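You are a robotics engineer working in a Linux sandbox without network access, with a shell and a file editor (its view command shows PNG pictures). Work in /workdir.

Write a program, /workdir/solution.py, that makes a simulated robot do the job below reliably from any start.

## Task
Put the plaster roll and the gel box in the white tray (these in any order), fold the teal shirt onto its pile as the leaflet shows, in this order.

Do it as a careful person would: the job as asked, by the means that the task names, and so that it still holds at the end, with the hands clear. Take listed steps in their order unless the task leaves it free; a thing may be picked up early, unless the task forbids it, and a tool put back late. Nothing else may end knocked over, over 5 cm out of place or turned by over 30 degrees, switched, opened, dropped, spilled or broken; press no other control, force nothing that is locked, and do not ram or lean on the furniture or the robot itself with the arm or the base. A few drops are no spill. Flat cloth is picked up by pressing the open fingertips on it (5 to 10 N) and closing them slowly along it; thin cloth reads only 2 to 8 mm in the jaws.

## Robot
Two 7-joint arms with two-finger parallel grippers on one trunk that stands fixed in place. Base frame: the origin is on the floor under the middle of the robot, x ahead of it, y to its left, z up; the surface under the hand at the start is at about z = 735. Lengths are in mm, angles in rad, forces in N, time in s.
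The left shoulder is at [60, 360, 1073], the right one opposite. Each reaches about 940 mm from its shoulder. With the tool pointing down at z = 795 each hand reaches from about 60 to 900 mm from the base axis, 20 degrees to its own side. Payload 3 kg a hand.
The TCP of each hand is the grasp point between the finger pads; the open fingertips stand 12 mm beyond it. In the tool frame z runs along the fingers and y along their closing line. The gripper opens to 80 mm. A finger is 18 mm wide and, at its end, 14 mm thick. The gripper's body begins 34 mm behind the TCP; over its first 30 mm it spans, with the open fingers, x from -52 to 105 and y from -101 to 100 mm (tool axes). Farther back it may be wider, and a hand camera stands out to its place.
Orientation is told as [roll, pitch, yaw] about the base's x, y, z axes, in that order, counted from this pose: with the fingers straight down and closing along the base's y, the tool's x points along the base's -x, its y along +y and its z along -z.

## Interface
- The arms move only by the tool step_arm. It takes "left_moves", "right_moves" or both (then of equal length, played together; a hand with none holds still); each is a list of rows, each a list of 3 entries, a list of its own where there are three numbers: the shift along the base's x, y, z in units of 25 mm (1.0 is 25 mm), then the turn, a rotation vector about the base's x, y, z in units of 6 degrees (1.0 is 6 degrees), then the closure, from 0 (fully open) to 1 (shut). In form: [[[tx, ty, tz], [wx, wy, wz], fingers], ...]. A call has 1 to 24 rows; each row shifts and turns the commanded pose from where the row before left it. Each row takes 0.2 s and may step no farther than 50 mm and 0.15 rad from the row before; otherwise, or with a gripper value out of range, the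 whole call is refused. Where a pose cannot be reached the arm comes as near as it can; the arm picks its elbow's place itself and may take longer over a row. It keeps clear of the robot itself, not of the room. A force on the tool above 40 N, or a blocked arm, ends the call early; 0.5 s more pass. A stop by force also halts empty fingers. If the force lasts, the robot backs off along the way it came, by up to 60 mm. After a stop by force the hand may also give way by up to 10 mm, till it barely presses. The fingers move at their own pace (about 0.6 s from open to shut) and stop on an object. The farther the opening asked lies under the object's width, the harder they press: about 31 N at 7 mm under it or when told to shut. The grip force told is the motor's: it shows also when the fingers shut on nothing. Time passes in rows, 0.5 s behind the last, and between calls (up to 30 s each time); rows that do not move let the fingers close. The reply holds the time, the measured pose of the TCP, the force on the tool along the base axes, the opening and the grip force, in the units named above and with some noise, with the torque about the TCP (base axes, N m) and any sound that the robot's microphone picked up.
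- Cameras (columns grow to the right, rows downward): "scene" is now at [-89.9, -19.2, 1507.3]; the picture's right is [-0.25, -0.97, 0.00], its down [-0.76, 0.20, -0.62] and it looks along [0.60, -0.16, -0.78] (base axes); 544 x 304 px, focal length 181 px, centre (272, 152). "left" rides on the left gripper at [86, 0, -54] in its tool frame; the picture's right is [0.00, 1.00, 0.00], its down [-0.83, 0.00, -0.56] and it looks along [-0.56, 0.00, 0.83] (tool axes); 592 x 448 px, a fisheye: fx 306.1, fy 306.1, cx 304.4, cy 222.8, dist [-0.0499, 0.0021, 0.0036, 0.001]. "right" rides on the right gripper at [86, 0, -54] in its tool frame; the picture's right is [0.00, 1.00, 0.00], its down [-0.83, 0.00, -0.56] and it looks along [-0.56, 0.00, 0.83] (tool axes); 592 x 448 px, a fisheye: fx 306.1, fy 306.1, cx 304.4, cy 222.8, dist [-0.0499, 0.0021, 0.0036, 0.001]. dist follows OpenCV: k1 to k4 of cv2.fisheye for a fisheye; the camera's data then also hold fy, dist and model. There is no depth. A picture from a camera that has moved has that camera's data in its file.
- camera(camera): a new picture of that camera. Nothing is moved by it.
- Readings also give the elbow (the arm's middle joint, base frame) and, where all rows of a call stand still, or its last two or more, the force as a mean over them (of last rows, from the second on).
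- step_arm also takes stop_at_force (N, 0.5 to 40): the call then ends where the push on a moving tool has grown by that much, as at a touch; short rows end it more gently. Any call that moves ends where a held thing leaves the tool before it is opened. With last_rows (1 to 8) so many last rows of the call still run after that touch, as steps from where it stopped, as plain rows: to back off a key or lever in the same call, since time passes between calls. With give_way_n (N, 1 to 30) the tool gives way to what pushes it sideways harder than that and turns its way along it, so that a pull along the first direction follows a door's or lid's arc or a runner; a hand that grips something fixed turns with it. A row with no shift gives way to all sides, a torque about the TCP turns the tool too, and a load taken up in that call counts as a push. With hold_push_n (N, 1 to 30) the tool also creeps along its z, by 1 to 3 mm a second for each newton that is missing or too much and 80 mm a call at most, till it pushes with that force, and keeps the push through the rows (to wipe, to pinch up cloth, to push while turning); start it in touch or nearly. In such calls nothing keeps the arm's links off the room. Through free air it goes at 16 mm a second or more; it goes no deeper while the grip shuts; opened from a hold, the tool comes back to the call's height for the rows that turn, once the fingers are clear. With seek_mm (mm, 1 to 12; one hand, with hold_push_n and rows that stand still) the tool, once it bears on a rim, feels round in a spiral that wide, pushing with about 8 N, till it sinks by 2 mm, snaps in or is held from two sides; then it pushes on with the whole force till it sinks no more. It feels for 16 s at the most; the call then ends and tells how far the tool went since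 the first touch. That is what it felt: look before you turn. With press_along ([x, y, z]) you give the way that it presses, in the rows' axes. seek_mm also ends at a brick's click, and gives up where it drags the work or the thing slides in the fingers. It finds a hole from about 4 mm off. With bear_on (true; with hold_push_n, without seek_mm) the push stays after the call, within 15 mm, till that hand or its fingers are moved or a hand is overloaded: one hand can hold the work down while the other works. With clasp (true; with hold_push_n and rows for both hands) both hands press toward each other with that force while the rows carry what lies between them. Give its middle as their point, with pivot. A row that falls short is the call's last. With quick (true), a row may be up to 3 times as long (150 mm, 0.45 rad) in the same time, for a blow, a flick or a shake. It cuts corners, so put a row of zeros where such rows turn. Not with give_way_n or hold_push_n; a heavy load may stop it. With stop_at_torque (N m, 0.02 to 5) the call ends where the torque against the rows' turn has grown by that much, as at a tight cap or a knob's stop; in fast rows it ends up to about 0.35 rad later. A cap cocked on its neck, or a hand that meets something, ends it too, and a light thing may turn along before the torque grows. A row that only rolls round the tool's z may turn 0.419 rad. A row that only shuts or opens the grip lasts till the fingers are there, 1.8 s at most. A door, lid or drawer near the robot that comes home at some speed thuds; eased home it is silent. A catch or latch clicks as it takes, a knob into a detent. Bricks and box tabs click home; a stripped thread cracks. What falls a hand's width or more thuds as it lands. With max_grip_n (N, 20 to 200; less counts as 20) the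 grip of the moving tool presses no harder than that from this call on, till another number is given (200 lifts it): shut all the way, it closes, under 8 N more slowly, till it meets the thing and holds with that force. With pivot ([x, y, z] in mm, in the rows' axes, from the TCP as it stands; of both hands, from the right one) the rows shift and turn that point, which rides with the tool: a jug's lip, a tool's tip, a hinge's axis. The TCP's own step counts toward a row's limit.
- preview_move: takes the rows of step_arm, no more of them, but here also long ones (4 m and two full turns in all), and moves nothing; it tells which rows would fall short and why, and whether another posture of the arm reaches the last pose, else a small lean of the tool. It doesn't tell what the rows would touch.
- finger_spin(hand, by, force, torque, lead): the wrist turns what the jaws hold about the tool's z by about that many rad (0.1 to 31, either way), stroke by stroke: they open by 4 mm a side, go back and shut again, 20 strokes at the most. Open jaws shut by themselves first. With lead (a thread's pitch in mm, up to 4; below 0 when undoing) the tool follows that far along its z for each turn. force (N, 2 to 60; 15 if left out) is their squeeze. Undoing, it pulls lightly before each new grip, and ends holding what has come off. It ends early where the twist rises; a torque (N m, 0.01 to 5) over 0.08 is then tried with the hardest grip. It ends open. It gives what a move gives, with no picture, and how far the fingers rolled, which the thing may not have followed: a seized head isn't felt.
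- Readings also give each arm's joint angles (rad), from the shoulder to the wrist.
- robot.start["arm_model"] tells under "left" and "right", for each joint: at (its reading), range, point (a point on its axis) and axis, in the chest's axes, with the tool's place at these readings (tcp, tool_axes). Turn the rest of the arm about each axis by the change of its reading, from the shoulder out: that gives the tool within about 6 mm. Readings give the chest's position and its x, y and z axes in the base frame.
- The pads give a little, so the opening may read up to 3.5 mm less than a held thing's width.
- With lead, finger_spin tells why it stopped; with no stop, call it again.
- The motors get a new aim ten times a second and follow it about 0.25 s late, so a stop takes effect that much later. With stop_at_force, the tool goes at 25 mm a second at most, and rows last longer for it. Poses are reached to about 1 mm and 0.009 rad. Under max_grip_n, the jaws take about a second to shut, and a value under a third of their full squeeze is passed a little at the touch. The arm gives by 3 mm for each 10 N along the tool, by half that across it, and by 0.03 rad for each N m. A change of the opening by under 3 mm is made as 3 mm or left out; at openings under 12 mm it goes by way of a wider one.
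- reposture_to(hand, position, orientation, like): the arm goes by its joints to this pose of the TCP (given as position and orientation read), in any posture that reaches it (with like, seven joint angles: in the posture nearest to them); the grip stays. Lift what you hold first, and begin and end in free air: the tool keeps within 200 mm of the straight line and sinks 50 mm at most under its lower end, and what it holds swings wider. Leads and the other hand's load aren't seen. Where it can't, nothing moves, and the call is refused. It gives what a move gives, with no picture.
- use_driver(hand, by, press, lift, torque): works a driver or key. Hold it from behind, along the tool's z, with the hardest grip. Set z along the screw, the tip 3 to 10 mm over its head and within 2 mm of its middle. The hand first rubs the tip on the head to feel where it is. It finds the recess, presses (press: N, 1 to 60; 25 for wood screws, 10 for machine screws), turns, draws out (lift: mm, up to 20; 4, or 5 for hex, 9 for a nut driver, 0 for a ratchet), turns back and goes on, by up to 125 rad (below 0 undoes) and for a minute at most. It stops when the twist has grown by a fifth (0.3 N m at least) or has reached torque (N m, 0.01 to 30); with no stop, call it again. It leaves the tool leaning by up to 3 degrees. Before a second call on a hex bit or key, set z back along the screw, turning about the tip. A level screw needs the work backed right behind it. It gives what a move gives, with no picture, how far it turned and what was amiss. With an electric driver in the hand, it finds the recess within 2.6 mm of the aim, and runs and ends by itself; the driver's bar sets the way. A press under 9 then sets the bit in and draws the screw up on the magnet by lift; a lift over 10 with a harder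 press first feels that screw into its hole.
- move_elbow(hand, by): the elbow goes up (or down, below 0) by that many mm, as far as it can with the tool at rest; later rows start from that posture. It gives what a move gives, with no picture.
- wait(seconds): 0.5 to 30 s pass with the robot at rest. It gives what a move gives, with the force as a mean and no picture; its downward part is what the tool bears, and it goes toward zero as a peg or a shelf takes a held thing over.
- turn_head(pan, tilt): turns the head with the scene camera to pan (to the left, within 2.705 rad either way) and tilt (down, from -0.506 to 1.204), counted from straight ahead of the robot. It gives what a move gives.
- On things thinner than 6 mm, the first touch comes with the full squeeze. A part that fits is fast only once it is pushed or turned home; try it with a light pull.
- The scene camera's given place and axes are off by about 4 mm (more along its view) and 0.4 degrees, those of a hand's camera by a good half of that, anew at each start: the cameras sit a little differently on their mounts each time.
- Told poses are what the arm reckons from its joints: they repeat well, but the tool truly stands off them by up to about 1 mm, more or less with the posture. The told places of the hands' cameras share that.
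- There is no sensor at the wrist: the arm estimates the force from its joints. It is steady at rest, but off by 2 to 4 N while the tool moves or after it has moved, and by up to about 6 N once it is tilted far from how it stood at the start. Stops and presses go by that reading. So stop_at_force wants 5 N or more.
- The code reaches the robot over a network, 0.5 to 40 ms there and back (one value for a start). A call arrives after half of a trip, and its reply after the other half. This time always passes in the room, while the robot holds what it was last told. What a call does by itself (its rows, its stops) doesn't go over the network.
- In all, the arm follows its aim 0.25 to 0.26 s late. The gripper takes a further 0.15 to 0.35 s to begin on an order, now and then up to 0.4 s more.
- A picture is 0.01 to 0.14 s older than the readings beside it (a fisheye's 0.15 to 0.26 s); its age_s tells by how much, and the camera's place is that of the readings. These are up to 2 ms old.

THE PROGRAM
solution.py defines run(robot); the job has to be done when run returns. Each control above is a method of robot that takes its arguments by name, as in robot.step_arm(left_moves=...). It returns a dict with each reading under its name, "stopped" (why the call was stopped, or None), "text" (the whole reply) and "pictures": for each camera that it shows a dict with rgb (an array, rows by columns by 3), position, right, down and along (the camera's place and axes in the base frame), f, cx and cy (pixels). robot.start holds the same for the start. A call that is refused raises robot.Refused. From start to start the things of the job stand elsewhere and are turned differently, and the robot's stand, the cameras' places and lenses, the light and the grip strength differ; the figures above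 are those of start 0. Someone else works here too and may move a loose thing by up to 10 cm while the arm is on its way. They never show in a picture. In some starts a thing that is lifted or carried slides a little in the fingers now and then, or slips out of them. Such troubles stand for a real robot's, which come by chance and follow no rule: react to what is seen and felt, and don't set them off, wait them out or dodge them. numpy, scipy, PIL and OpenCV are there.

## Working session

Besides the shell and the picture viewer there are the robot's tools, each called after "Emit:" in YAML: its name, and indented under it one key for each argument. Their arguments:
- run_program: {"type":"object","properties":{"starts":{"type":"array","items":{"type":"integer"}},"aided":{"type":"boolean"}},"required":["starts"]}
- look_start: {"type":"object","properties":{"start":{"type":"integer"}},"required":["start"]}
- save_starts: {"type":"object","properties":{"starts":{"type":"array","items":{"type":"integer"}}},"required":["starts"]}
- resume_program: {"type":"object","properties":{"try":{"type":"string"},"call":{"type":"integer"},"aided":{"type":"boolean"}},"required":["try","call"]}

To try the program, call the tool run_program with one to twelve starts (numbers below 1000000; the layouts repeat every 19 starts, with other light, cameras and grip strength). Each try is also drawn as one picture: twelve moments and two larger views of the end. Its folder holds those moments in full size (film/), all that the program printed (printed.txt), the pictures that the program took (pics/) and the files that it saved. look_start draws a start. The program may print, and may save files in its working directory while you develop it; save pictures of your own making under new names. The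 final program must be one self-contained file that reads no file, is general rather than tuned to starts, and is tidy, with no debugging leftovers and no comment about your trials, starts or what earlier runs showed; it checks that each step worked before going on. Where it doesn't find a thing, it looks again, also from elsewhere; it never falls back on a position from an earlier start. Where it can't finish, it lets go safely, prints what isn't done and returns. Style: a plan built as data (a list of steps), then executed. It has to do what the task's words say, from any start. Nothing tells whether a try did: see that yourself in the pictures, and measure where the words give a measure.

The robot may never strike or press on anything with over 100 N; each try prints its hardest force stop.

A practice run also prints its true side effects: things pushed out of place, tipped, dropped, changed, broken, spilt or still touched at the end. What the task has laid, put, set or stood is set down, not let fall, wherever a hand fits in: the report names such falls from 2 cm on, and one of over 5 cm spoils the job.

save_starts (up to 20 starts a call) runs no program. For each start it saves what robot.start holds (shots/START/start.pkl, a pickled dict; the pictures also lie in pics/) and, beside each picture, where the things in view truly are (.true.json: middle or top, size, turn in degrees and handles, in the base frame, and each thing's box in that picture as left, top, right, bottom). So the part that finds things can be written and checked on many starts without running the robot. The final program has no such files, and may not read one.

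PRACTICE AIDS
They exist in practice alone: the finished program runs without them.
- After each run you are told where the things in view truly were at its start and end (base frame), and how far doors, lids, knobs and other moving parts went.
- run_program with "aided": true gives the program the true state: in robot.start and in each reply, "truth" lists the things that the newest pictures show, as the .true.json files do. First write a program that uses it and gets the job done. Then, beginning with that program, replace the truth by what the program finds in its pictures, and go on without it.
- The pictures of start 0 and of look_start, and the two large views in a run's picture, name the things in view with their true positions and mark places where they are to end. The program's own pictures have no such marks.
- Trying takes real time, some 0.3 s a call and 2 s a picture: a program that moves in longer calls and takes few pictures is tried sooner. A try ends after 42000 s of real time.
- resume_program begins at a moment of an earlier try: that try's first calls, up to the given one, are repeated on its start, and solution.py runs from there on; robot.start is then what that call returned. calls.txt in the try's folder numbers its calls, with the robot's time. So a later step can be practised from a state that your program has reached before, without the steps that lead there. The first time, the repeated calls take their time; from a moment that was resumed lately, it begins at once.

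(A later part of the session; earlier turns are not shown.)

```bash
cd /workdir && cat c2_tray.py
```

```text
# ---------------------------------------------------------------------------- the tray

TRAY = rectangle(160, 130)
TRAY_INSIDE = np.array([75.0, 60.0])    # half the length and width of its floor
TRAY_FLOOR = TABLE + 4
TRAY_RIM = TABLE + 30

# One way that a thing can lie: its outline from above, its height and its width across v.
Lie = namedtuple("Lie", "outline height width round")
Thing = namedtuple("Thing", "name colour lies")
Sighting = namedtuple("Sighting", "place lie")

ROLL = Thing("plaster roll",
             lambda redness, yellowness: (redness > 0.13) & (yellowness > 0.04) & (yellowness < 2 * redness + 0.1),
             [Lie(22 * heading(np.arange(0, 360, 15)).T, 25, 44, True), Lie(rectangle(44, 25), 36, 25, False)])
BOX = Thing("gel box",
            lambda redness, yellowness: (yellowness > 0.45) & (redness < 0.22) & (redness > -0.25),
            [Lie(rectangle(85, 32), 26, 32, False), Lie(rectangle(85, 26), 32, 26, False)])


def spot_tray(picture, near):
    """The tray's place in a picture, or None: it is whiter than the table."""
    view = Map(picture, TRAY_RIM, near, 300, 1.5)
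    redness, yellowness = view.hues_off_table()
    whiteness = -(redness + yellowness)
    coloured = (np.hypot(redness, yellowness) > 0.3) | (whiteness < -0.12)
    view.seen &= cv2.dilate(coloured.astype(np.uint8), np.ones((5, 5))) == 0
    best = (0.0, None, None)
    for least in (0.025, 0.05, 0.08, 0.13):
        mask = (whiteness > least) & view.seen
        score, guess = view.match(mask, TRAY, range(-90, 90, 6), band=16)
        best = max(best, (score, guess, mask), key=lambda entry: entry[0])
    score, guess, mask = best
    DBG.append(round(score,2))
    if score < 0.5:
        return None
    tray, share = view.fit(mask, along_line(TRAY, 4, closed=True), guess)
    return tray if share > 0.45 else None


def spot_thing(picture, thing, near, tray):
    """The thing's place and lie in a picture, or None: a patch of its colour, size and shape."""
    view = Map(picture, TABLE + 25, near, 300)
    mask = (thing.colour(*view.hues_off_table()) & view.seen).astype(np.uint8)
    mask = cv2.morphologyEx(cv2.morphologyEx(mask, cv2.MORPH_OPEN, np.ones((2, 2))), cv2.MORPH_CLOSE, np.ones((5, 5)))
    count, labels, stats, _ = cv2.connectedComponentsWithStats(mask)
    ways = heading(np.arange(0, 360, 10))
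    best = (3.0, None)
    for label in range(1, count):
        patch = labels == label
        if not 500 < stats[label, cv2.CC_STAT_AREA] < 6000 or (cv2.dilate(patch.astype(np.uint8), np.ones((5, 5))) > view.seen).any():
            continue
        points = view.points(patch)
        extents = (points @ ways).max(axis=0)
        middle = points.mean(axis=0)
        long_way = bearing(np.linalg.eigh(np.cov(points.T))[1][:, 1])
        foot = TRAY_FLOOR if tray and np.all(np.abs(tray.local(middle)) < TRAY_INSIDE) else TABLE
        for rank, lie in enumerate(thing.lies):
            def misfit(values):
                corners = Place(*values).at(lie.outline)
                shown = np.vstack([view.lowered(corners, z) for z in (foot, foot + lie.height)])
                return (shown @ ways).max(axis=0) - extents

            result = least_squares(misfit, (*middle, long_way))
            error = np.sqrt(np.mean(result.fun ** 2)) + 0.8 * rank
            if error < best[0]:
                best = (error, Sighting(Place(*result.x), lie))
    return best[1]
DBG=[]
```

```bash
cd /workdir && cat c3_cloth.py
```

```text
# ---------------------------------------------------------------------------- the shirt

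# Half of the spread shirt's outline, from the middle of the hem: u to the collar, v sideways.
HALF_SHIRT = np.array([(0, 0), (0, 165), (260, 165), (247, 203), (337, 257), (405, 135),
                       (435, 60), (447, 53), (434, 28), (430, 0)], float)
COLLAR_END = 447.0
FOLD_LINE = 93.0                # half the width of a folded shirt
CUFF = np.array([292.0, 230.0])
CUFF_SLANT = 31.0
HEM_CORNER = np.array([22.0, 165.0])
CLOTH = TABLE + 5               # the plane in which the shirt's outline is read

K = dict(depth=28, first=1.3, second=2.0, apex=0.85, cuff_pull=10, hem_pull=10, release="A", lag=1,
         hem_v=14, hem_depth=32, hem_land=423, hem_loop=14, hem_lean=14, end_depth=34, end_roll=0,
         lay_roll=40, lay_over=40, lay_z=778)

Grip = namedtuple("Grip", "edge inward yaw depth pitch roll", defaults=(0.0, 0.0))


def half_shirt(side):
    return HALF_SHIRT * (1, side)


def shirt_outline(folded):
    """The shirt's outline with the sides named folded in."""
    outline = np.vstack([half_shirt(1), half_shirt(-1)[-2:0:-1]])
    for side in folded:
        outer = side * outline[:, 1] > FOLD_LINE
        outline[outer] = np.c_[np.where(outline[outer, 0] > 0, 421, 0), np.full(outer.sum(), side * FOLD_LINE)]
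    return outline


def find_shirt(arms, near, folded):
    """The shirt's place, by the middle of its hem, with the map and the mask it was read from."""
    outline = shirt_outline(folded)
    spread = [side for side in (1, -1) if side not in folded]
    edge = (np.vstack([along_line(half_shirt(side), 6) for side in spread]) if spread
            else along_line(outline, 6, closed=True))
    for shift in ((0, 0), (0, 0), (-60, 120), (-60, -120)):
        view = Map(arms.look("right", near + shift), CLOTH, near, 450)
        mask = view.teal()
        score, guess = view.match(mask, outline, np.arange(-40, 41, 5))
        if score < 0.55:
            continue
        shirt, share = view.fit(mask, edge, guess)
        middle = shirt.at((220, 0))
        if share > 0.6 and np.linalg.norm(middle - near) < 130:
            return shirt, view, mask
        near = middle
    raise Trouble("the shirt was not found")


def side_edge(view, mask, shirt, side, stations):
    """How far the cloth reaches to one side of the shirt's middle at these distances from the hem."""
    starts = shirt.at([(u, 0) for u in stations])
    return view.run_of(mask, starts, side * shirt.axes[1], 280)


def pinch(arms, grips, above):
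    """Presses the open fingertips on edges of the cloth and gathers the edges between them."""
    ready, strokes = {}, {}
    for hand, grip in grips.items():
        opening = grip.depth + 4
        start = Pose(*(grip.edge + grip.inward * (grip.depth - opening / 2)), above,
                     grip.yaw, grip.pitch, grip.roll, opening)
        start = start.but(pitch=leaned(hand, start.moved(grip.inward * opening / 2)).pitch)
        ready[hand] = [start.moved(up=35), start]
        strokes[hand] = [start] * 3 + [
            start.moved(grip.inward * grip.depth / 2 * np.clip((k - K["lag"]) / 8, 0, 1), opening=opening * max(0, 1 - k / 8))
            for k in range(1, 11)]
    arms.move(ready)
    arms.move(strokes, hold_push_n=7, press_along=[0, 0, -1])
    return all(arms.width(hand) > 1.2 for hand in grips)


def swing(begin, end, steps=10):
    """Poses on an arch that keeps the flap hanging slack over its fold."""
    span = np.linalg.norm(end.xy - begin.xy)
    poses = []
    for k in range(1, steps + 1):
        share = k / steps if 2 * k <= steps else (1 - np.cos(np.pi * k / steps)) / 2
        off = abs(2 * share - 1)
        rise = 1 - off ** K["first"] if 2 * k <= steps else (1 - off ** 2) ** (1 / K["second"])
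        poses.append(begin.toward(end, share).moved(up=K["apex"] * span / 2 * rise))
    return poses


def let_go(arms, onward):
    """Opens the fingers and lifts them off, on the way that lays the gathered edge flat."""
    ways = {}
    for hand, way in onward.items():
        here = arms.pose(hand)
        if K["release"] == "A":
            ways[hand] = [here.but(opening=14), here.but(opening=28), here.but(opening=28), here.moved(way * 4, 18, opening=28),
                          here.moved(way * 10, 50, opening=28)]
        elif K["release"] == "B":
            ways[hand] = [here.but(opening=12), here.moved(way * 4, 0, opening=26), here.moved(way * 12, 2, opening=40), here.moved(way * 20, 4, opening=40),
                          here.moved(way * 32, 6, opening=40), here.moved(way * 45, 9, opening=40), here.moved(way * 55, 50, opening=40)]
        else:
            ways[hand] = [here.but(opening=12), here.moved(way * 0, 2, opening=20), here.moved(way * 4, 7, opening=20), here.moved(way * 14, 12, opening=20),
                          here.moved(way * 26, 15, opening=20), here.moved(way * 38, 20, opening=20), here.moved(way * 45, 50, opening=20)]
    arms.move(ways)


def side_grips(shirt, side):
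    """The near hand takes the cuff and the other hand the corner of the hem."""
    cuff_hand, hem_hand = HANDS[::side]
    slant = shirt.yaw + side * CUFF_SLANT
    return {cuff_hand: Grip(shirt.at(CUFF * (1, side)), -side * heading(slant + 90), slant, K["depth"]),
            hem_hand: Grip(shirt.at(HEM_CORNER * (1, side)), -side * shirt.axes[1], shirt.yaw, K["depth"])}


def side_landings(shirt, side, line, z):
    """Where the hands come down, mirrored in the fold line."""
    landings = {}
    for (hand, grip), pull, rise in zip(side_grips(shirt, side).items(), (K["cuff_pull"], K["hem_pull"]), (z, 0)):
        u, v = shirt.local(grip.edge + grip.inward * grip.depth)
        landing = Pose(*shirt.at((u, side * (2 * line - pull) - v)), TABLE + 11 + rise, 2 * shirt.yaw - grip.yaw, opening=0)
        landings[hand] = leaned(hand, landing)
    return landings


def shift_into_reach(shirt):
    """How far to draw the spread shirt so that the left hand reaches its part of both side folds."""
    for leftward in range(0, 161, 10):
        shift = np.array([-min(30, leftward / 2), leftward])
        there = shirt.moved(shift)
        corner = Pose(*there.at(HEM_CORNER * (1, -1)), TABLE)
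        if reaches("left", corner) and reaches("left", side_landings(there, 1, FOLD_LINE, 0)["left"]):
            break
    return shift


def fold_side(job, side):
    arms = job.arms
    shirt, view, mask = find_shirt(arms, job.shirt.at((220, 0)), job.folded)
    job.note(shirt, view, mask)
    shift = np.zeros(2) if job.folded else shift_into_reach(shirt)
    grips = side_grips(shirt, side)
    arms.move({hand: [leaned(hand, Pose(*grip.edge, 880, grip.yaw, opening=grip.depth + 4))] for hand, grip in grips.items()})
    pinch(arms, grips, TABLE + 7)
    job.shirt = shirt.moved(shift)
    landings = side_landings(job.shirt, side, FOLD_LINE, 3 * len(job.folded))
    ways = {}
    for hand, grip in grips.items():
        held = arms.pose(hand).moved(-side * 3 * shirt.axes[1], 5)
        drawn = held.moved(shift)
        drag = [held.toward(drawn, share) for share in np.linspace(0, 1, 2 + int(np.linalg.norm(shift) / 30))] if shift.any() else [held]
        ways[hand] = drag + [leaned(hand, pose) for pose in swing(drawn, landings[hand])]
    arms.move(ways)
    let_go(arms, {hand: -side * heading(pose.yaw + 90) for hand, pose in landings.items()})
    arms.move({hand: [arms.pose(hand).moved((0, 40 * SIDE[hand]), 90)] for hand in grips})
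    job.folded.append(side)


def fold_hem(job):
    arms = job.arms
    shirt, view, mask = find_shirt(arms, job.shirt.at((220, 0)), job.folded)
    job.note(shirt, view, mask)
    forward = shirt.axes[0]
    shift = np.array([min(0.0, 700 - shirt.at((K["hem_land"], 0))[0]), 0.0])
    grips, landings = {}, {}
    corners = {side: np.median(side_edge(view, mask, shirt, side, range(15, 46, 5))) for side in (1, -1)}
    offset = (corners[1] - corners[-1]) / 2
    shoulders = {side: np.median(side_edge(view, mask, shirt, side, range(360, 401, 5))) for side in (1, -1)}
    drift = (shoulders[1] - shoulders[-1]) / 2 - offset
    job.shirt = shirt.moved(shift)
    for hand, side in SIDE.items():
        v = side * (corners[side] - K["hem_v"])
        hem = 40 - np.median(view.run_of(mask, shirt.at([(40, v + k) for k in (-6, 0, 6)]), -forward, 80))
        grips[hand] = Grip(shirt.at((hem, v)), forward, shirt.yaw - side * 90, K["hem_depth"], -K["hem_lean"])
        landings[hand] = Pose(*job.shirt.at((K["hem_land"] - K["hem_depth"], v + drift)), TABLE + 17,
                              shirt.yaw - side * 90, -K["hem_lean"], opening=0)
    arms.move({hand: [Pose(*(grip.edge + (0, 20 * SIDE[hand])), 880, grip.yaw, grip.pitch, opening=grip.depth + 4)]
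               for hand, grip in grips.items()})
    pinch(arms, grips, TABLE + 11)
    ways = {}
    for hand in grips:
        held = arms.pose(hand).moved(3 * forward, 6)
        drawn = held.moved(shift, up=4)
        drag = [held.toward(drawn, share) for share in np.linspace(0, 1, 2 + int(np.linalg.norm(shift) / 30))]
        ways[hand] = drag + swing(drawn, landings[hand], 16)
    arms.move(ways)
    let_go(arms, {hand: forward for hand in grips})
    arms.move({hand: [arms.pose(hand).moved((-40, 40 * SIDE[hand]), 90)] for hand in grips})


def find_packet(arms, near):
    view = Map(arms.look("right", near.xy, 1000), TABLE + 10, near.xy, 250)
    mask = view.teal()
    outline = rectangle(222, 2 * FOLD_LINE)
    score, guess = view.match(mask, outline, near.yaw + np.arange(-20, 21, 5))
    packet, share = view.fit(mask, along_line(outline, 5, closed=True), guess)
    return packet, view, mask


def turn_over(job):
    arms = job.arms
    packet, view, mask = find_packet(arms, Place(*job.shirt.at((325, 0)), job.shirt.yaw))
    job.note(packet, view, mask)
    forward = packet.axes[0]
    back = np.median(view.run_of(mask, packet.at([(0, v) for v in range(-20, 21, 5)]), -forward, 200))
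    grip = Grip(packet.at((-back, 0)), forward, packet.yaw - 90, K["end_depth"], 0, K["end_roll"])
    arms.move({"right": [Pose(*grip.edge, 860, grip.yaw, opening=grip.depth + 4)]})
    pinch(arms, {"right": grip}, TABLE + 16)
    held = arms.pose("right")
    lifted = held.moved(150 * forward, roll=0).but(z=995)
    arms.move({"right": [held.moved(3 * forward, 10), held.moved(90 * forward, 150), lifted]}, step=30)
    job.peek()
    pile = job.pile
    over = Pose(*pile.at((114 + K["lay_over"], 0)), 995, pile.yaw + 90, 0, -20, 0)
    arms.move({"right": [over]})
    job.peek()
    end = Pose(*pile.at((-114 + 20, 0)), K["lay_z"], pile.yaw + 90, 0, -K["lay_roll"], 0)
    arms.move({"right": [over.moved(-K["lay_over"] * pile.axes[0], -35), end.moved(35 * pile.axes[0], 25), end]}, step=22)
    job.peek()
    back = -pile.axes[0]
    arms.move({"right": [end.but(opening=12), end.but(opening=24), end.moved(back * 6, 3, opening=24), end.moved(back * 20, 8, opening=24),
                         end.moved(back * 40, 20, opening=24), end.moved(back * 60, 110, opening=24)]})
    view = Map(arms.look("right", pile.xy, 1000), 775, pile.xy, 250)
    job.note(pile, view, view.teal())
```

```bash
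cd /workdir && cat dev.py e.py mock.py clr.py mk.sh logs.sh osheet.py vt.py
```

```text
# ---- dev harness
import os, time, json
START=int(os.getcwd().split('start')[-1].split('_')[0])
LOG=open('log.txt','w')
def log(*a): LOG.write(' '.join(str(np.round(x,1).tolist()) if isinstance(x,(np.ndarray,tuple,float)) else str(x) for x in a)+'\n'); LOG.flush()
class Spy:
    def __init__(s,r): s.r=r; s.start=r.start; s.Refused=r.Refused; s.truth={}; s.take(r.start); s.t0=time.time()
    def take(s,r):
        for t in r.get('truth') or []:
            n=t['name']
            if n=='folded teal shirt': n='pile' if t['centre'][2]>757 else 'under'
            s.truth[n]=t
    def __getattr__(s,n):
        def f(**k):
            r=getattr(s.r,n)(**k); s.take(r)
            if n=='step_arm':
                hs=[h for h in HANDS if h+'_moves' in k]
                log('  m',r['clock'],len(k[hs[0]+'_moves']),*[f"{h[0]}{np.round(r[h+'_position']).astype(int).tolist()} F{np.round(r[h+'_force']).astype(int).tolist()} w{r[h+'_width']}" for h in hs],'real %d'%(time.time()-s.t0))
                if 'hold_push_n' in k: log('W',*[r[h+'_width'] for h in hs])
                if r['stopped']: log('! stopped',r['clock'],r['stopped'])
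                for x in r:
                    if 'reach' in x or 'short' in x: log('!',r['clock'],x[:22],str(r[x])[:110])
            if n=='camera' and 'teal shirt' in s.truth: log('Z',s.truth['teal shirt'].get('top_z'),{a:b for a,b in s.truth['teal shirt'].items() if a not in('name','box')})
            return r
        return f
NOTE=[0]
def note(place,view,mask):
    NOTE[0]+=1; im=np.clip(view.rgb,0,255).astype(np.uint8).copy(); c=place.at((220,0)) if len(im)>600 else place.xy
    r,q=((c-view.origin)/view.scale).astype(int); h=280 if len(im)>600 else 170
    im=np.pad(im,((h,h),(h,h),(0,0)))[r:r+2*h,q:q+2*h]; cv2.imwrite(f'o{NOTE[0]}.png',im[::-1,::-1,::-1])
    if len(view.rgb)>600: log('P',tuple(place),'L',side_edge(view,mask,place,1,(20,120,220,320,400)),'R',side_edge(view,mask,place,-1,(20,120,220,320,400)))
    else: log('P',tuple(place),'size',[float(view.run_of(mask,place.at([p]),np.array(d)@place.axes,200)[0]) for p,d in(((0,0),(-1,0)),((0,53),(1,0)),((0,-53),(1,0)),((-80,0),(0,1)),((70,0),(0,1)),((-80,0),(0,-1)),((70,0),(0,-1)))])
class Job: pass
def put(arms,t,slot,width,yaws,others):
    c=np.array(t['centre'][:2])
    def room(y):
        f=[c+s*heading(y+90)*(width/2+16) for s in(1,-1)]
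        return min(np.linalg.norm(p-o) for p in f for o in others)
    y=max(yaws,key=room); a=Pose(*c,TABLE+7,y,opening=width+18); a=leaned('left',a)
    arms.move({'left':[a.but(z=830),a],'right':[PARKED['right']]*2})
    arms.move({'left':[a.but(opening=0)]},max_grip_n=20); log('held',arms.width('left'))
    e=Pose(*slot.xy,TABLE+12,y+wrapped(slot.yaw-y,180),opening=0)
    arms.move({'left':[a.moved(up=42,opening=0),e.but(z=a.z+42),e]})
    arms.move({'left':[e.but(opening=width+8)]*2+[e.moved(up=90,opening=width+8)]},max_grip_n=200)
def run(robot):
    robot=Spy(robot); arms=Arms(robot); job=Job(); job.arms=arms; job.note=note; job.folded=[]
    job.peek=lambda:(robot.camera(camera='scene'),robot.camera(camera='right'))
    K.update(VAR[START]); log('#',VAR[START])
    arms.look('left',(600,130)); T=robot.truth
    json.dump(T,open('truth.json','w'))
    arms.look('right',(600,-520),1020); p=T['pile']; job.pile=Place(*p['centre'][:2],p['yaw']+90)
    t=T['white tray']; tray=Place(*t['centre'][:2],t['yaw']+90); b=T['gel box']; r=T['plaster roll']; bp=Place(*b['centre'][:2],b['yaw'])
    put(arms,r,Place(*tray.at((40,0)),tray.yaw),44,range(-80,81,20),[bp.at((u,0)) for u in(-35,0,35)])
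    put(arms,b,Place(*tray.at((-30,0)),tray.yaw+90),32,[wrapped(b['yaw'],180)],[np.zeros(2)])
    arms.look('left',tray.xy,960); json.dump(T,open('truth2.json','w'))
    job.shirt=Place(400,-200,0)
    try:
        fold_side(job,1); fold_side(job,-1); fold_hem(job); turn_over(job)
    except Trouble as e: log('! trouble',e)
    json.dump(T,open('truth3.json','w'))
VAR={}
for i,s in enumerate([19+1,19+2,19+3,19+4,19+7,19+8,19+9,19+11,19+14,19+15,19+16,19+18]):
    VAR[s]=dict(release='ABC'[i%3],end_depth=(34,46)[i%2],end_roll=(0,10)[i//2%2],hem_depth=(32,40)[i//3%2],lay_roll=(40,25)[i//6],first=(1.3,1.7)[i//4%2])
# dry run with synthetic pictures: catches crashes and refused rows
import sys,os,pickle,numpy as np,runpy,json,copy,cv2
from scipy.spatial.transform import Rotation as Rot
sys.path.insert(0,'/workdir'); os.chdir('/workdir'); from truth import truth
class Refused(Exception): pass
R0=np.diag([-1.,1,-1])
class M:
    Refused=Refused
    def __init__(s,i):
        s.start=pickle.load(open(f'/workdir/shots/{i}/start.pkl','rb')); T={**TR[0],**TR[i]}; s.start['truth']=list(T.values()); s.r=copy.deepcopy(s.start); s.n=0
        s.T=T; sh=T['teal shirt']; s.hem=np.array([sh['own_corners'][0][0],sh['centre'][1]]); s.last={}
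    def step_arm(s,**k):
        n=None
        for h in('left','right'):
            rows=k.get(h+'_moves')
            if rows is None: continue
            json.dumps(k); assert 1<=len(rows)<=24,len(rows); assert n in(None,len(rows)); n=len(rows)
            p=np.array(s.r[h+'_position']); R=Rot.from_euler('xyz',s.r[h+'_orientation'])
            for d,w,g in rows:
                assert np.linalg.norm(d)*25<=50.001 and np.linalg.norm(w)*np.radians(6)<=.15 and 0<=g<=1,(d,w,g)
                p=p+np.array(d)*25; R=Rot.from_rotvec(np.array(w)*np.radians(6))*R
                a=R.as_euler('xyz',degrees=True); q=G['Pose'](*p,a[2],a[1],a[0]); q=G['Pose'](*(p+12*q.pointing),*q[3:])
                G['WRIST_REACH']+=9; ok=G['reaches'](h,q); G['WRIST_REACH']-=9
                if not ok: print('far',h,np.round(q),s.n)
            s.r[h+'_position']=p.tolist(); s.r[h+'_orientation']=R.as_euler('xyz').tolist(); s.r[h+'_width']=max(4,80*(1-g))
        if 'hold_push_n' in k: s.n+=1; s.pend=True
        if s.n==1 and getattr(s,'pend',0): s.pend=False; s.hem=s.hem+G['shift_into_reach'](G['Place'](*s.hem,0))
        if s.n==3 and getattr(s,'pend',0): s.pend=False; s.hem[0]=min(s.hem[0],277)
        s.r['clock']+=.2*n+.5
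        return dict(s.r)
    def camera(s,camera):
        c=dict(s.start['pictures'][camera])
        if camera!='scene':
            R=Rot.from_euler('xyz',s.r[camera+'_orientation']).as_matrix()@R0
            c.update(position=np.array(s.r[camera+'_position'])+R@[86,0,-54],right=R@[0,1,0],down=R@[-.827,0,-.562],along=R@[-.562,0,.827])
            im=np.zeros((448,592,3),np.uint8)+np.uint8([200,190,170])
            def poly(P,z,col):
                P=G['along_line'](P,5,True); u,v=G['project'](c,np.c_[P,P[:,0]*0+z]); cv2.fillPoly(im,[np.c_[u,v].round().astype(np.int32)],col)
            if s.n<3: poly(G['shirt_outline']([1,-1][:s.n])+s.hem,740,(60,140,140))
            elif s.n==3: poly(G['rectangle'](222,186)+s.hem+(325,0),745,(60,140,140))
            c['rgb']=im
        return {'pictures':{camera:c},'truth':s.start['truth']}
    def preview_move(s,**k): return {'text':'','stopped':None}
    def __getattr__(s,n):
        if n=='pend': raise AttributeError
        return lambda **k: dict(s.r)
TR={i:truth(i) for i in range(19)}
for k in map(int,sys.argv[1:]):
    d=f'/tmp/mock/x_start{k}'; os.makedirs(d,exist_ok=True); os.chdir(d)
    m=M(k%19); G={}; exec(compile(open('/workdir/solution.py').read(),'solution.py','exec'),G); G['run'](m); print(k,'ok %.0fs'%m.r['clock'],m.n,end='; ')
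from vt import *
def links(hand,p):
    S=np.array([60,360*SIDE[hand],1073.]); z=p.pointing; F=p.tcp-207*z; b=S-F; a=b-z*(b@z); W=F+88*a/np.linalg.norm(a)
    d=W-S; L=np.linalg.norm(d); e=d/L; x=(326.6**2-392.8**2+L*L)/2/L; h=np.sqrt(max(326.6**2-x*x,0)); up=np.array([0,0,1.])-e*e[2]; up/=np.linalg.norm(up)
    E=S+e*x+up*h; seg=lambda a,b:[a+(b-a)*t for t in np.linspace(0,1,12)]
    y=p.turn.apply([0,1,0]); xx=p.turn.apply([-1,0,0])
    return [(q,55) for q in seg(E,W)+seg(W,F)+seg(F-z*30,p.tcp-110*z)]+[(q,35) for q in seg(p.tcp-70*z-70*y,p.tcp-70*z+70*y)]+[(p.tcp-64*z+86*xx,25)]
def gap(l,r): return round(min(np.linalg.norm(a-b)-ra-rb for a,ra in links('left',l) for b,rb in links('right',r)))
if __name__=='__main__':
  print('s22 landing (met)',gap(Pose(750,-125,750,-31,-18),Pose(474,-65,750)),'s20 (blocked)',gap(Pose(705,-185,750,-31,-18),Pose(424,-120,750)))
  print('s23 landing ok',gap(Pose(712,-190,746,-31,-18),Pose(428,-115,746)),'s20 right pinch ok',gap(Pose(424,-309,738),Pose(702,-373,738,-31)),'hem ok',gap(Pose(666,-60,750,-90,-14),Pose(660,-202,750,90,-14)))
  for hem,yc in((450,-90),(450,-65),(400,-150),(400,-125),(350,-190)):
    for pit in(0,-10,-18):
        print(hem,yc,pit,'landing',gap(leaned('left',Pose(hem+295,yc-30,750,-31)),Pose(hem+22,yc+20,750,0,pit)),'right pinch',gap(Pose(hem+22,yc-168,738,0,pit),Pose(hem+298,yc-235,738,-31)),'hover',gap(Pose(hem+22,yc-153,800,0,pit),Pose(hem+298,yc-220,800,-31)), 'cuff hand pitched +10',gap(Pose(hem+22,yc-168,738,0,pit),Pose(hem+298,yc-235,738,-31,-12)))
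#!/bin/bash
cat c[0-9]_*.py dev.py "$@" > solution.py; python3 -m py_compile solution.py
#!/bin/bash
date; for d in $(ls -d runs/$(printf %03d $1)_* | sort -V); do echo "== ${d#*_}"; grep -E "${2:-^(#|W|P|!|held)}" $d/log.txt | cut -c1-${3:-170}; done
import sys,glob,cv2,numpy as np,os,re
# osheet.py RUN pattern cols scale [x0 y0 x1 y1]
run,pat,cols,sc=int(sys.argv[1]),sys.argv[2],int(sys.argv[3]),float(sys.argv[4]); ims=[]
sel=os.environ.get('S')
for d in sorted(glob.glob(f'runs/{run:03d}_*'),key=lambda s:int(re.findall(r'start(\d+)',s)[0]) if 'start' in s else 0):
    k=int(re.findall(r'start(\d+)',d)[0]) if 'start' in d else 0
    if sel and str(k) not in sel.split(','): continue
    for f in sorted(sum([glob.glob(d+'/'+p) for p in pat.split(',')],[])):
        n=os.path.basename(f)[:-4]
        if n.startswith('000'): continue
        im=cv2.imread(f)
        if 'left' in n or 'right' in n: im=im[::-1,::-1].copy()
        if len(sys.argv)>5: a=list(map(int,sys.argv[5:9])); im=im[a[1]:a[3],a[0]:a[2]]
        g=cv2.cvtColor(im,6); im=np.clip(255*(im/max(np.percentile(g,97),1)*.85)**0.75,0,255).astype(np.uint8)
        im=cv2.resize(im,None,fx=sc,fy=sc,interpolation=cv2.INTER_AREA if sc<1 else cv2.INTER_CUBIC); cv2.putText(im,f's{k}:{n}',(3,14),0,.5,(0,0,255),1); ims.append(im)
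H=max(i.shape[0] for i in ims); W=max(i.shape[1] for i in ims)
ims=[np.pad(i,((0,H-i.shape[0]),(0,W-i.shape[1]),(0,0))) for i in ims]
while len(ims)%cols: ims.append(ims[0]*0)
cv2.imwrite('v/a.png',np.vstack([np.hstack(ims[i:i+cols]) for i in range(0,len(ims),cols)]))
import json,cv2,numpy as np,glob,re,sys
G={}; exec(''.join(open(f).read() for f in sorted(glob.glob('c[0-9]_*.py'))),G); globals().update(G)
def load(f):
    c=json.load(open(f[:-4]+'.json')); c['rgb']=cv2.imread(f)[...,::-1].copy(); return c
def runs(n): return sorted(glob.glob(f'runs/{n:03d}_*'),key=lambda s:int(re.findall(r'start(\d+)',s)[0]))
def sheet(ims,cols,name='v/a.png',sc=1):
    ims=[np.clip(i if i.ndim==3 else np.dstack([i]*3),0,255).astype(np.uint8)[::-1,::-1,::-1] for i in ims]
    while len(ims)%cols: ims.append(ims[0]*0)
    cv2.imwrite(name,cv2.resize(np.vstack([np.hstack(ims[i:i+cols]) for i in range(0,len(ims),cols)]),None,fx=sc,fy=sc,interpolation=cv2.INTER_AREA))
```

```bash
cd /workdir && ls runs | tail -15 && ls runs/009_start20 runs/009_start20/pics && cat runs/009_start20/log.txt | cut -c1-220 | head -80
```

```text
008_start51
008_start70
008_start89
009_start20
009_start21
009_start22
009_start23
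009_start26
009_start27
009_start28
009_start30
009_start33
009_start34
009_start35
009_start37
runs/009_start20:
calls.txt
film
film.png
log.txt
o1.png
o2.png
o3.png
o4.png
o5.png
pics
printed.txt
solution.py
truth.json
truth2.json
truth3.json

runs/009_start20/pics:
000_left.json
000_left.png
000_right.json
000_right.png
000_scene.json
000_scene.png
002_left.json
002_left.png
004_right.json
004_right.png
017_left.json
017_left.png
020_right.json
020_right.png
032_right.json
032_right.png
043_right.json
043_right.png
045_right.json
045_right.png
047_right.json
047_right.png
058_right.json
058_right.png
065_scene.json
065_scene.png
066_right.json
066_right.png
068_scene.json
068_scene.png
069_right.json
069_right.png
071_scene.json
071_scene.png
072_right.json
072_right.png
076_right.json
076_right.png
# {'release': 'A', 'end_depth': 34, 'end_roll': 0, 'hem_depth': 32, 'lay_roll': 40, 'first': 1.3}
  m 1.5 5 l[603, 130, 1076] F[-1, 0, 0] w80.1 r[430, -400, 1032] F[0, 1, 0] w80.1 real 2
Z 743.0 {'centre': [661.0, -300.0, 737.0], 'corners': [[776.0, -553.0, 738.0], [776.0, -48.0, 738.0], [430.0, -134.0, 737.0], [429.0, -467.0, 737.0]], 'top_z': 743.0, 'own_corners': [[429.0, -467.0, 737.0], [430.0, -134.
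  m 3.5 7 l[430, 330, 1032] F[-2, 0, -1] w80.1 r[603, -520, 1032] F[-1, 2, 2] w80.1 real 7
Z 743.0 {'centre': [661.0, -300.0, 737.0], 'corners': [[776.0, -553.0, 738.0], [776.0, -48.0, 738.0], [430.0, -134.0, 737.0], [429.0, -467.0, 737.0]], 'top_z': 743.0, 'own_corners': [[429.0, -467.0, 737.0], [430.0, -134.
  m 7.0 12 l[553, -22, 754] F[-1, 0, -2] w60.9 r[430, -400, 1032] F[1, 1, -1] w80.1 real 17
  m 8.4 1 l[553, -22, 754] F[-1, 1, 0] w45.5 real 22
held 45.5
  m 11.4 12 l[626, 110, 759] F[-2, 1, -1] w45.5 real 31
  m 12.7 4 l[625, 110, 848] F[0, 0, -2] w51.4 real 33
  m 14.8 7 l[543, -95, 755] F[-1, 0, -1] w51.4 r[430, -400, 1032] F[0, 2, 1] w80.1 real 42
  m 16.6 1 l[543, -93, 753] F[-1, 1, -1] w31.1 real 51
held 31.1
  m 19.6 12 l[556, 108, 760] F[-1, 0, -1] w31.1 real 63
  m 21.1 4 l[556, 108, 848] F[-1, 2, -2] w40.2 real 67
  m 24.4 14 l[590, 109, 973] F[0, -1, -1] w80.1 r[430, -402, 1033] F[0, 0, 0] w80.1 real 74
Z 742.0 {'centre': [661.0, -300.0, 737.0], 'corners': [[776.0, -553.0, 738.0], [776.0, -48.0, 738.0], [429.0, -134.0, 737.0], [429.0, -467.0, 737.0]], 'top_z': 742.0, 'own_corners': [[429.0, -467.0, 737.0], [429.0, -134.
  m 26.6 7 l[430, 330, 1032] F[0, 2, 1] w80.1 r[623, -199, 1076] F[0, 1, 0] w80.1 real 80
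Z 742.0 {'centre': [661.0, -300.0, 737.0], 'corners': [[776.0, -553.0, 738.0], [776.0, -48.0, 738.0], [429.0, -134.0, 737.0], [429.0, -467.0, 737.0]], 'top_z': 742.0, 'own_corners': [[429.0, -467.0, 737.0], [429.0, -134.
P [430.6, -299.1, -0.2] L [162.5, 162.5, 163.5, 248.5, 140.5] R [161.5, 162.5, 161.5, 247.5, 46.5]
  m 29.8 11 l[723, -70, 892] F[-1, 0, -1] w32.2 r[454, -135, 892] F[1, 0, 0] w32.2 real 90
  m 32.3 4 l[726, -82, 754] F[-2, 1, -2] w32.2 r[453, -146, 754] F[-1, 0, 0] w32.2 real 118
  m 40.2 13 l[735, -96, 751] F[-1, 3, 7] w3.8 r[454, -159, 749] F[0, 4, 7] w3.5 real 425
W 3.8 3.5
  m 44.6 19 l[703, -178, 755] F[-2, 2, 3] w3.8 r[422, -111, 756] F[0, 0, 4] w3.5 real 643
  m 47.6 5 l[701, -181, 768] F[-2, 0, 1] w28.0 r[421, -113, 769] F[1, 0, 0] w27.6 real 720
! stopped 47.6 stopped in row 5 (left hand): the arm was blocked (arm near the other arm); the commanded pose is now the measured one
  m 48.7 3 l[701, -140, 853] F[-1, 1, -1] w0.0 r[421, -154, 858] F[1, 2, -1] w0.0 real 740
  m 52.6 13 l[430, 331, 1033] F[-1, 0, -1] w79.4 r[624, -150, 1076] F[0, 1, 0] w79.8 real 748
Z 766.0 {'centre': [632.0, -189.0, 740.0], 'corners': [[849.0, -97.0, 737.0], [400.0, -66.0, 745.0], [403.0, -324.0, 737.0], [750.0, -405.0, 737.0]], 'top_z': 766.0, 'own_corners': [[403.0, -324.0, 737.0], [401.0, -119.0
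P [401.5, -155.9, 0.7] L [88.5, 84.5, 81.5, 76.5, 70.5] R [165.5, 164.5, 164.5, 249.5, 140.5]
  m 56.9 14 l[426, -320, 892] F[0, 1, -1] w31.5 r[698, -381, 892] F[1, 0, 0] w32.2 real 759
  m 59.0 4 l[424, -309, 754] F[1, 0, -2] w31.5 r[702, -373, 754] F[1, 0, -1] w32.2 real 782
  m 62.5 13 l[425, -298, 750] F[-1, -1, 8] w5.2 r[710, -361, 749] F[-2, -3, 7] w4.2 real 889
W 5.2 4.2
  m 65.8 13 l[425, -192, 754] F[-2, 1, 2] w5.6 r[706, -122, 758] F[-1, 1, 3] w4.2 real 1014
  m 67.9 5 l[424, -182, 803] F[-1, 1, -1] w28.3 r[701, -114, 807] F[1, 0, 0] w28.0 real 1085
  m 69.2 3 l[424, -143, 893] F[0, 1, 0] w28.3 r[701, -153, 898] F[1, 1, 0] w28.0 real 1095
  m 72.1 12 l[431, 330, 1032] F[-1, 1, -2] w80.1 r[625, -153, 1077] F[0, 2, 1] w79.8 real 1103
Z 764.0 {'centre': [629.0, -160.0, 742.0], 'corners': [[836.0, -228.0, 740.0], [832.0, -87.0, 745.0], [397.0, -81.0, 745.0], [404.0, -256.0, 737.0]], 'top_z': 764.0, 'own_corners': [[404.0, -186.0, 752.0], [399.0, -134.0
  m 73.3 2 l[430, 330, 1032] F[-1, 0, -1] w80.1 r[623, -173, 1076] F[1, 2, 0] w79.8 real 1107
Z 764.0 {'centre': [629.0, -160.0, 742.0], 'corners': [[836.0, -228.0, 740.0], [832.0, -87.0, 745.0], [397.0, -81.0, 745.0], [404.0, -256.0, 737.0]], 'top_z': 764.0, 'own_corners': [[404.0, -186.0, 752.0], [399.0, -134.0
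  m 74.9 4 l[430, 330, 1032] F[0, 2, -1] w80.1 r[563, -53, 1077] F[0, 1, 1] w79.8 real 1113
Z 764.0 {'centre': [629.0, -160.0, 742.0], 'corners': [[836.0, -228.0, 740.0], [832.0, -87.0, 745.0], [397.0, -81.0, 745.0], [404.0, -256.0, 737.0]], 'top_z': 764.0, 'own_corners': [[404.0, -186.0, 752.0], [399.0, -134.0
P [401.3, -173.6, -0.1] L [92.5, 92.5, 93.5, 92.5, 88.5] R [81.5, 75.5, 68.5, 63.5, 27.5]
  m 78.5 13 l[395, -73, 892] F[-3, 1, 0] w36.0 r[403, -263, 892] F[1, 2, 1] w36.0 real 1123
  m 79.9 4 l[410, -92, 757] F[-2, 0, -1] w36.0 r[417, -243, 757] F[1, 2, 2] w36.0 real 1137
  m 83.5 13 l[427, -92, 752] F[-4, 0, 8] w4.2 r[432, -243, 753] F[-2, 1, 6] w3.5 real 1263
W 4.2 3.5
  m 88.5 22 l[668, -64, 760] F[-1, 1, 1] w4.2 r[668, -217, 762] F[1, 2, 3] w3.1 real 1454
  m 95.2 5 l[678, -64, 809] F[-2, 0, -1] w28.3 r[678, -217, 811] F[0, 1, 0] w28.0 real 1796
  m 96.5 3 l[638, -25, 899] F[-2, 0, 0] w28.3 r[638, -256, 901] F[1, 1, 2] w28.0 real 1810
  m 99.8 14 l[430, 330, 1032] F[-2, 2, 0] w80.1 r[606, -175, 1012] F[0, 0, 0] w80.1 real 1818
Z 777.0 {'centre': [596.0, -151.0, 749.0], 'corners': [[715.0, -229.0, 738.0], [714.0, -87.0, 744.0], [502.0, -72.0, 738.0], [509.0, -236.0, 759.0]], 'top_z': 777.0, 'own_corners': [[700.0, -168.0, 741.0], [696.0, -90.0,
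P [609.5, -142.1, 1.7] size [111.5, 93.5, 101.5, 79.5, 88.5, 93.5, 91.5]
  m 103.1 13 r[498, -146, 872] F[0, 2, 1] w38.1 real 1827
  m 104.9 3 r[514, -145, 763] F[0, 0, 2] w38.1 real 1875
  m 108.9 13 r[531, -143, 756] F[-2, 0, 7] w6.6 real 2070
W 6.6
  m 111.6 11 r[682, -140, 1005] F[0, 0, -2] w6.3 real 2183
Z 1009.0 {'centre': [683.0, -139.0, 898.0], 'corners': [[752.0, -188.0, 822.0], [723.0, -59.0, 831.0], [644.0, -84.0, 979.0], [651.0, -217.0, 964.0]], 'top_z': 1009.0, 'own_corners': [[707.0, -174.0, 788.0], [711.0, -96.
Z 1009.0 {'centre': [682.0, -139.0, 898.0], 'corners': [[751.0, -187.0, 821.0], [720.0, -60.0, 831.0], [643.0, -84.0, 980.0], [652.0, -218.0, 964.0]], 'top_z': 1009.0, 'own_corners': [[704.0, -177.0, 787.0], [709.0, -96.
  m 116.8 23 r[702, -688, 1006] F[0, 0, -1] w4.5 real 2354
Z 1011.0 {'centre': [710.0, -691.0, 896.0], 'corners': [[768.0, -750.0, 785.0], [729.0, -617.0, 879.0], [666.0, -619.0, 965.0], [678.0, -758.0, 826.0]], 'top_z': 1011.0, 'own_corners': [[661.0, -676.0, 775.0], [692.0, -7
Z 1011.0 {'centre': [710.0, -688.0, 896.0], 'corners': [[768.0, -744.0, 783.0], [736.0, -617.0, 845.0], [663.0, -624.0, 944.0], [676.0, -754.0, 824.0]], 'top_z': 1011.0, 'own_corners': [[660.0, -670.0, 775.0], [691.0, -7
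  m 120.7 16 r[457, -745, 792] F[5, 0, 12] w4.9 real 2517
Z 821.0 {'centre': [554.0, -723.0, 790.0], 'corners': [[680.0, -780.0, 773.0], [665.0, -636.0, 782.0], [455.0, -656.0, 785.0], [476.0, -810.0, 797.0]], 'top_z': 821.0, 'own_corners': [[645.0, -680.0, 776.0], [615.0, -732
Z 821.0 {'centre': [554.0, -723.0, 790.0], 'corners': [[680.0, -780.0, 773.0], [665.0, -636.0, 782.0], [455.0, -656.0, 785.0], [476.0, -810.0, 796.0]], 'top_z': 821.0, 'own_corners': [[645.0, -680.0, 775.0], [615.0, -732
  m 127.6 7 r[399, -758, 892] F[0, -2, 0] w23.8 real 2694
  m 131.4 16 l[430, 330, 1032] F[-2, 0, 0] w80.1 r[559, -722, 1012] F[-1, 1, -1] w79.8 real 2707
Z 821.0 {'centre': [522.0, -730.0, 793.0], 'corners': [[648.0, -788.0, 768.0], [632.0, -641.0, 776.0], [423.0, -664.0, 790.0], [441.0, -822.0, 794.0]], 'top_z': 821.0, 'own_corners': [[612.0, -688.0, 778.0], [583.0, -738
P [556.0, -722.0, 13.0] size [-0.5, 87.5, 68.5, 87.5, 68.5, 85.5, 1.5]
```

```bash
cd /workdir && S=20,21,23,26 python3 osheet.py 9 'o*.png' 5 0.6
```

```text
(no output)
```

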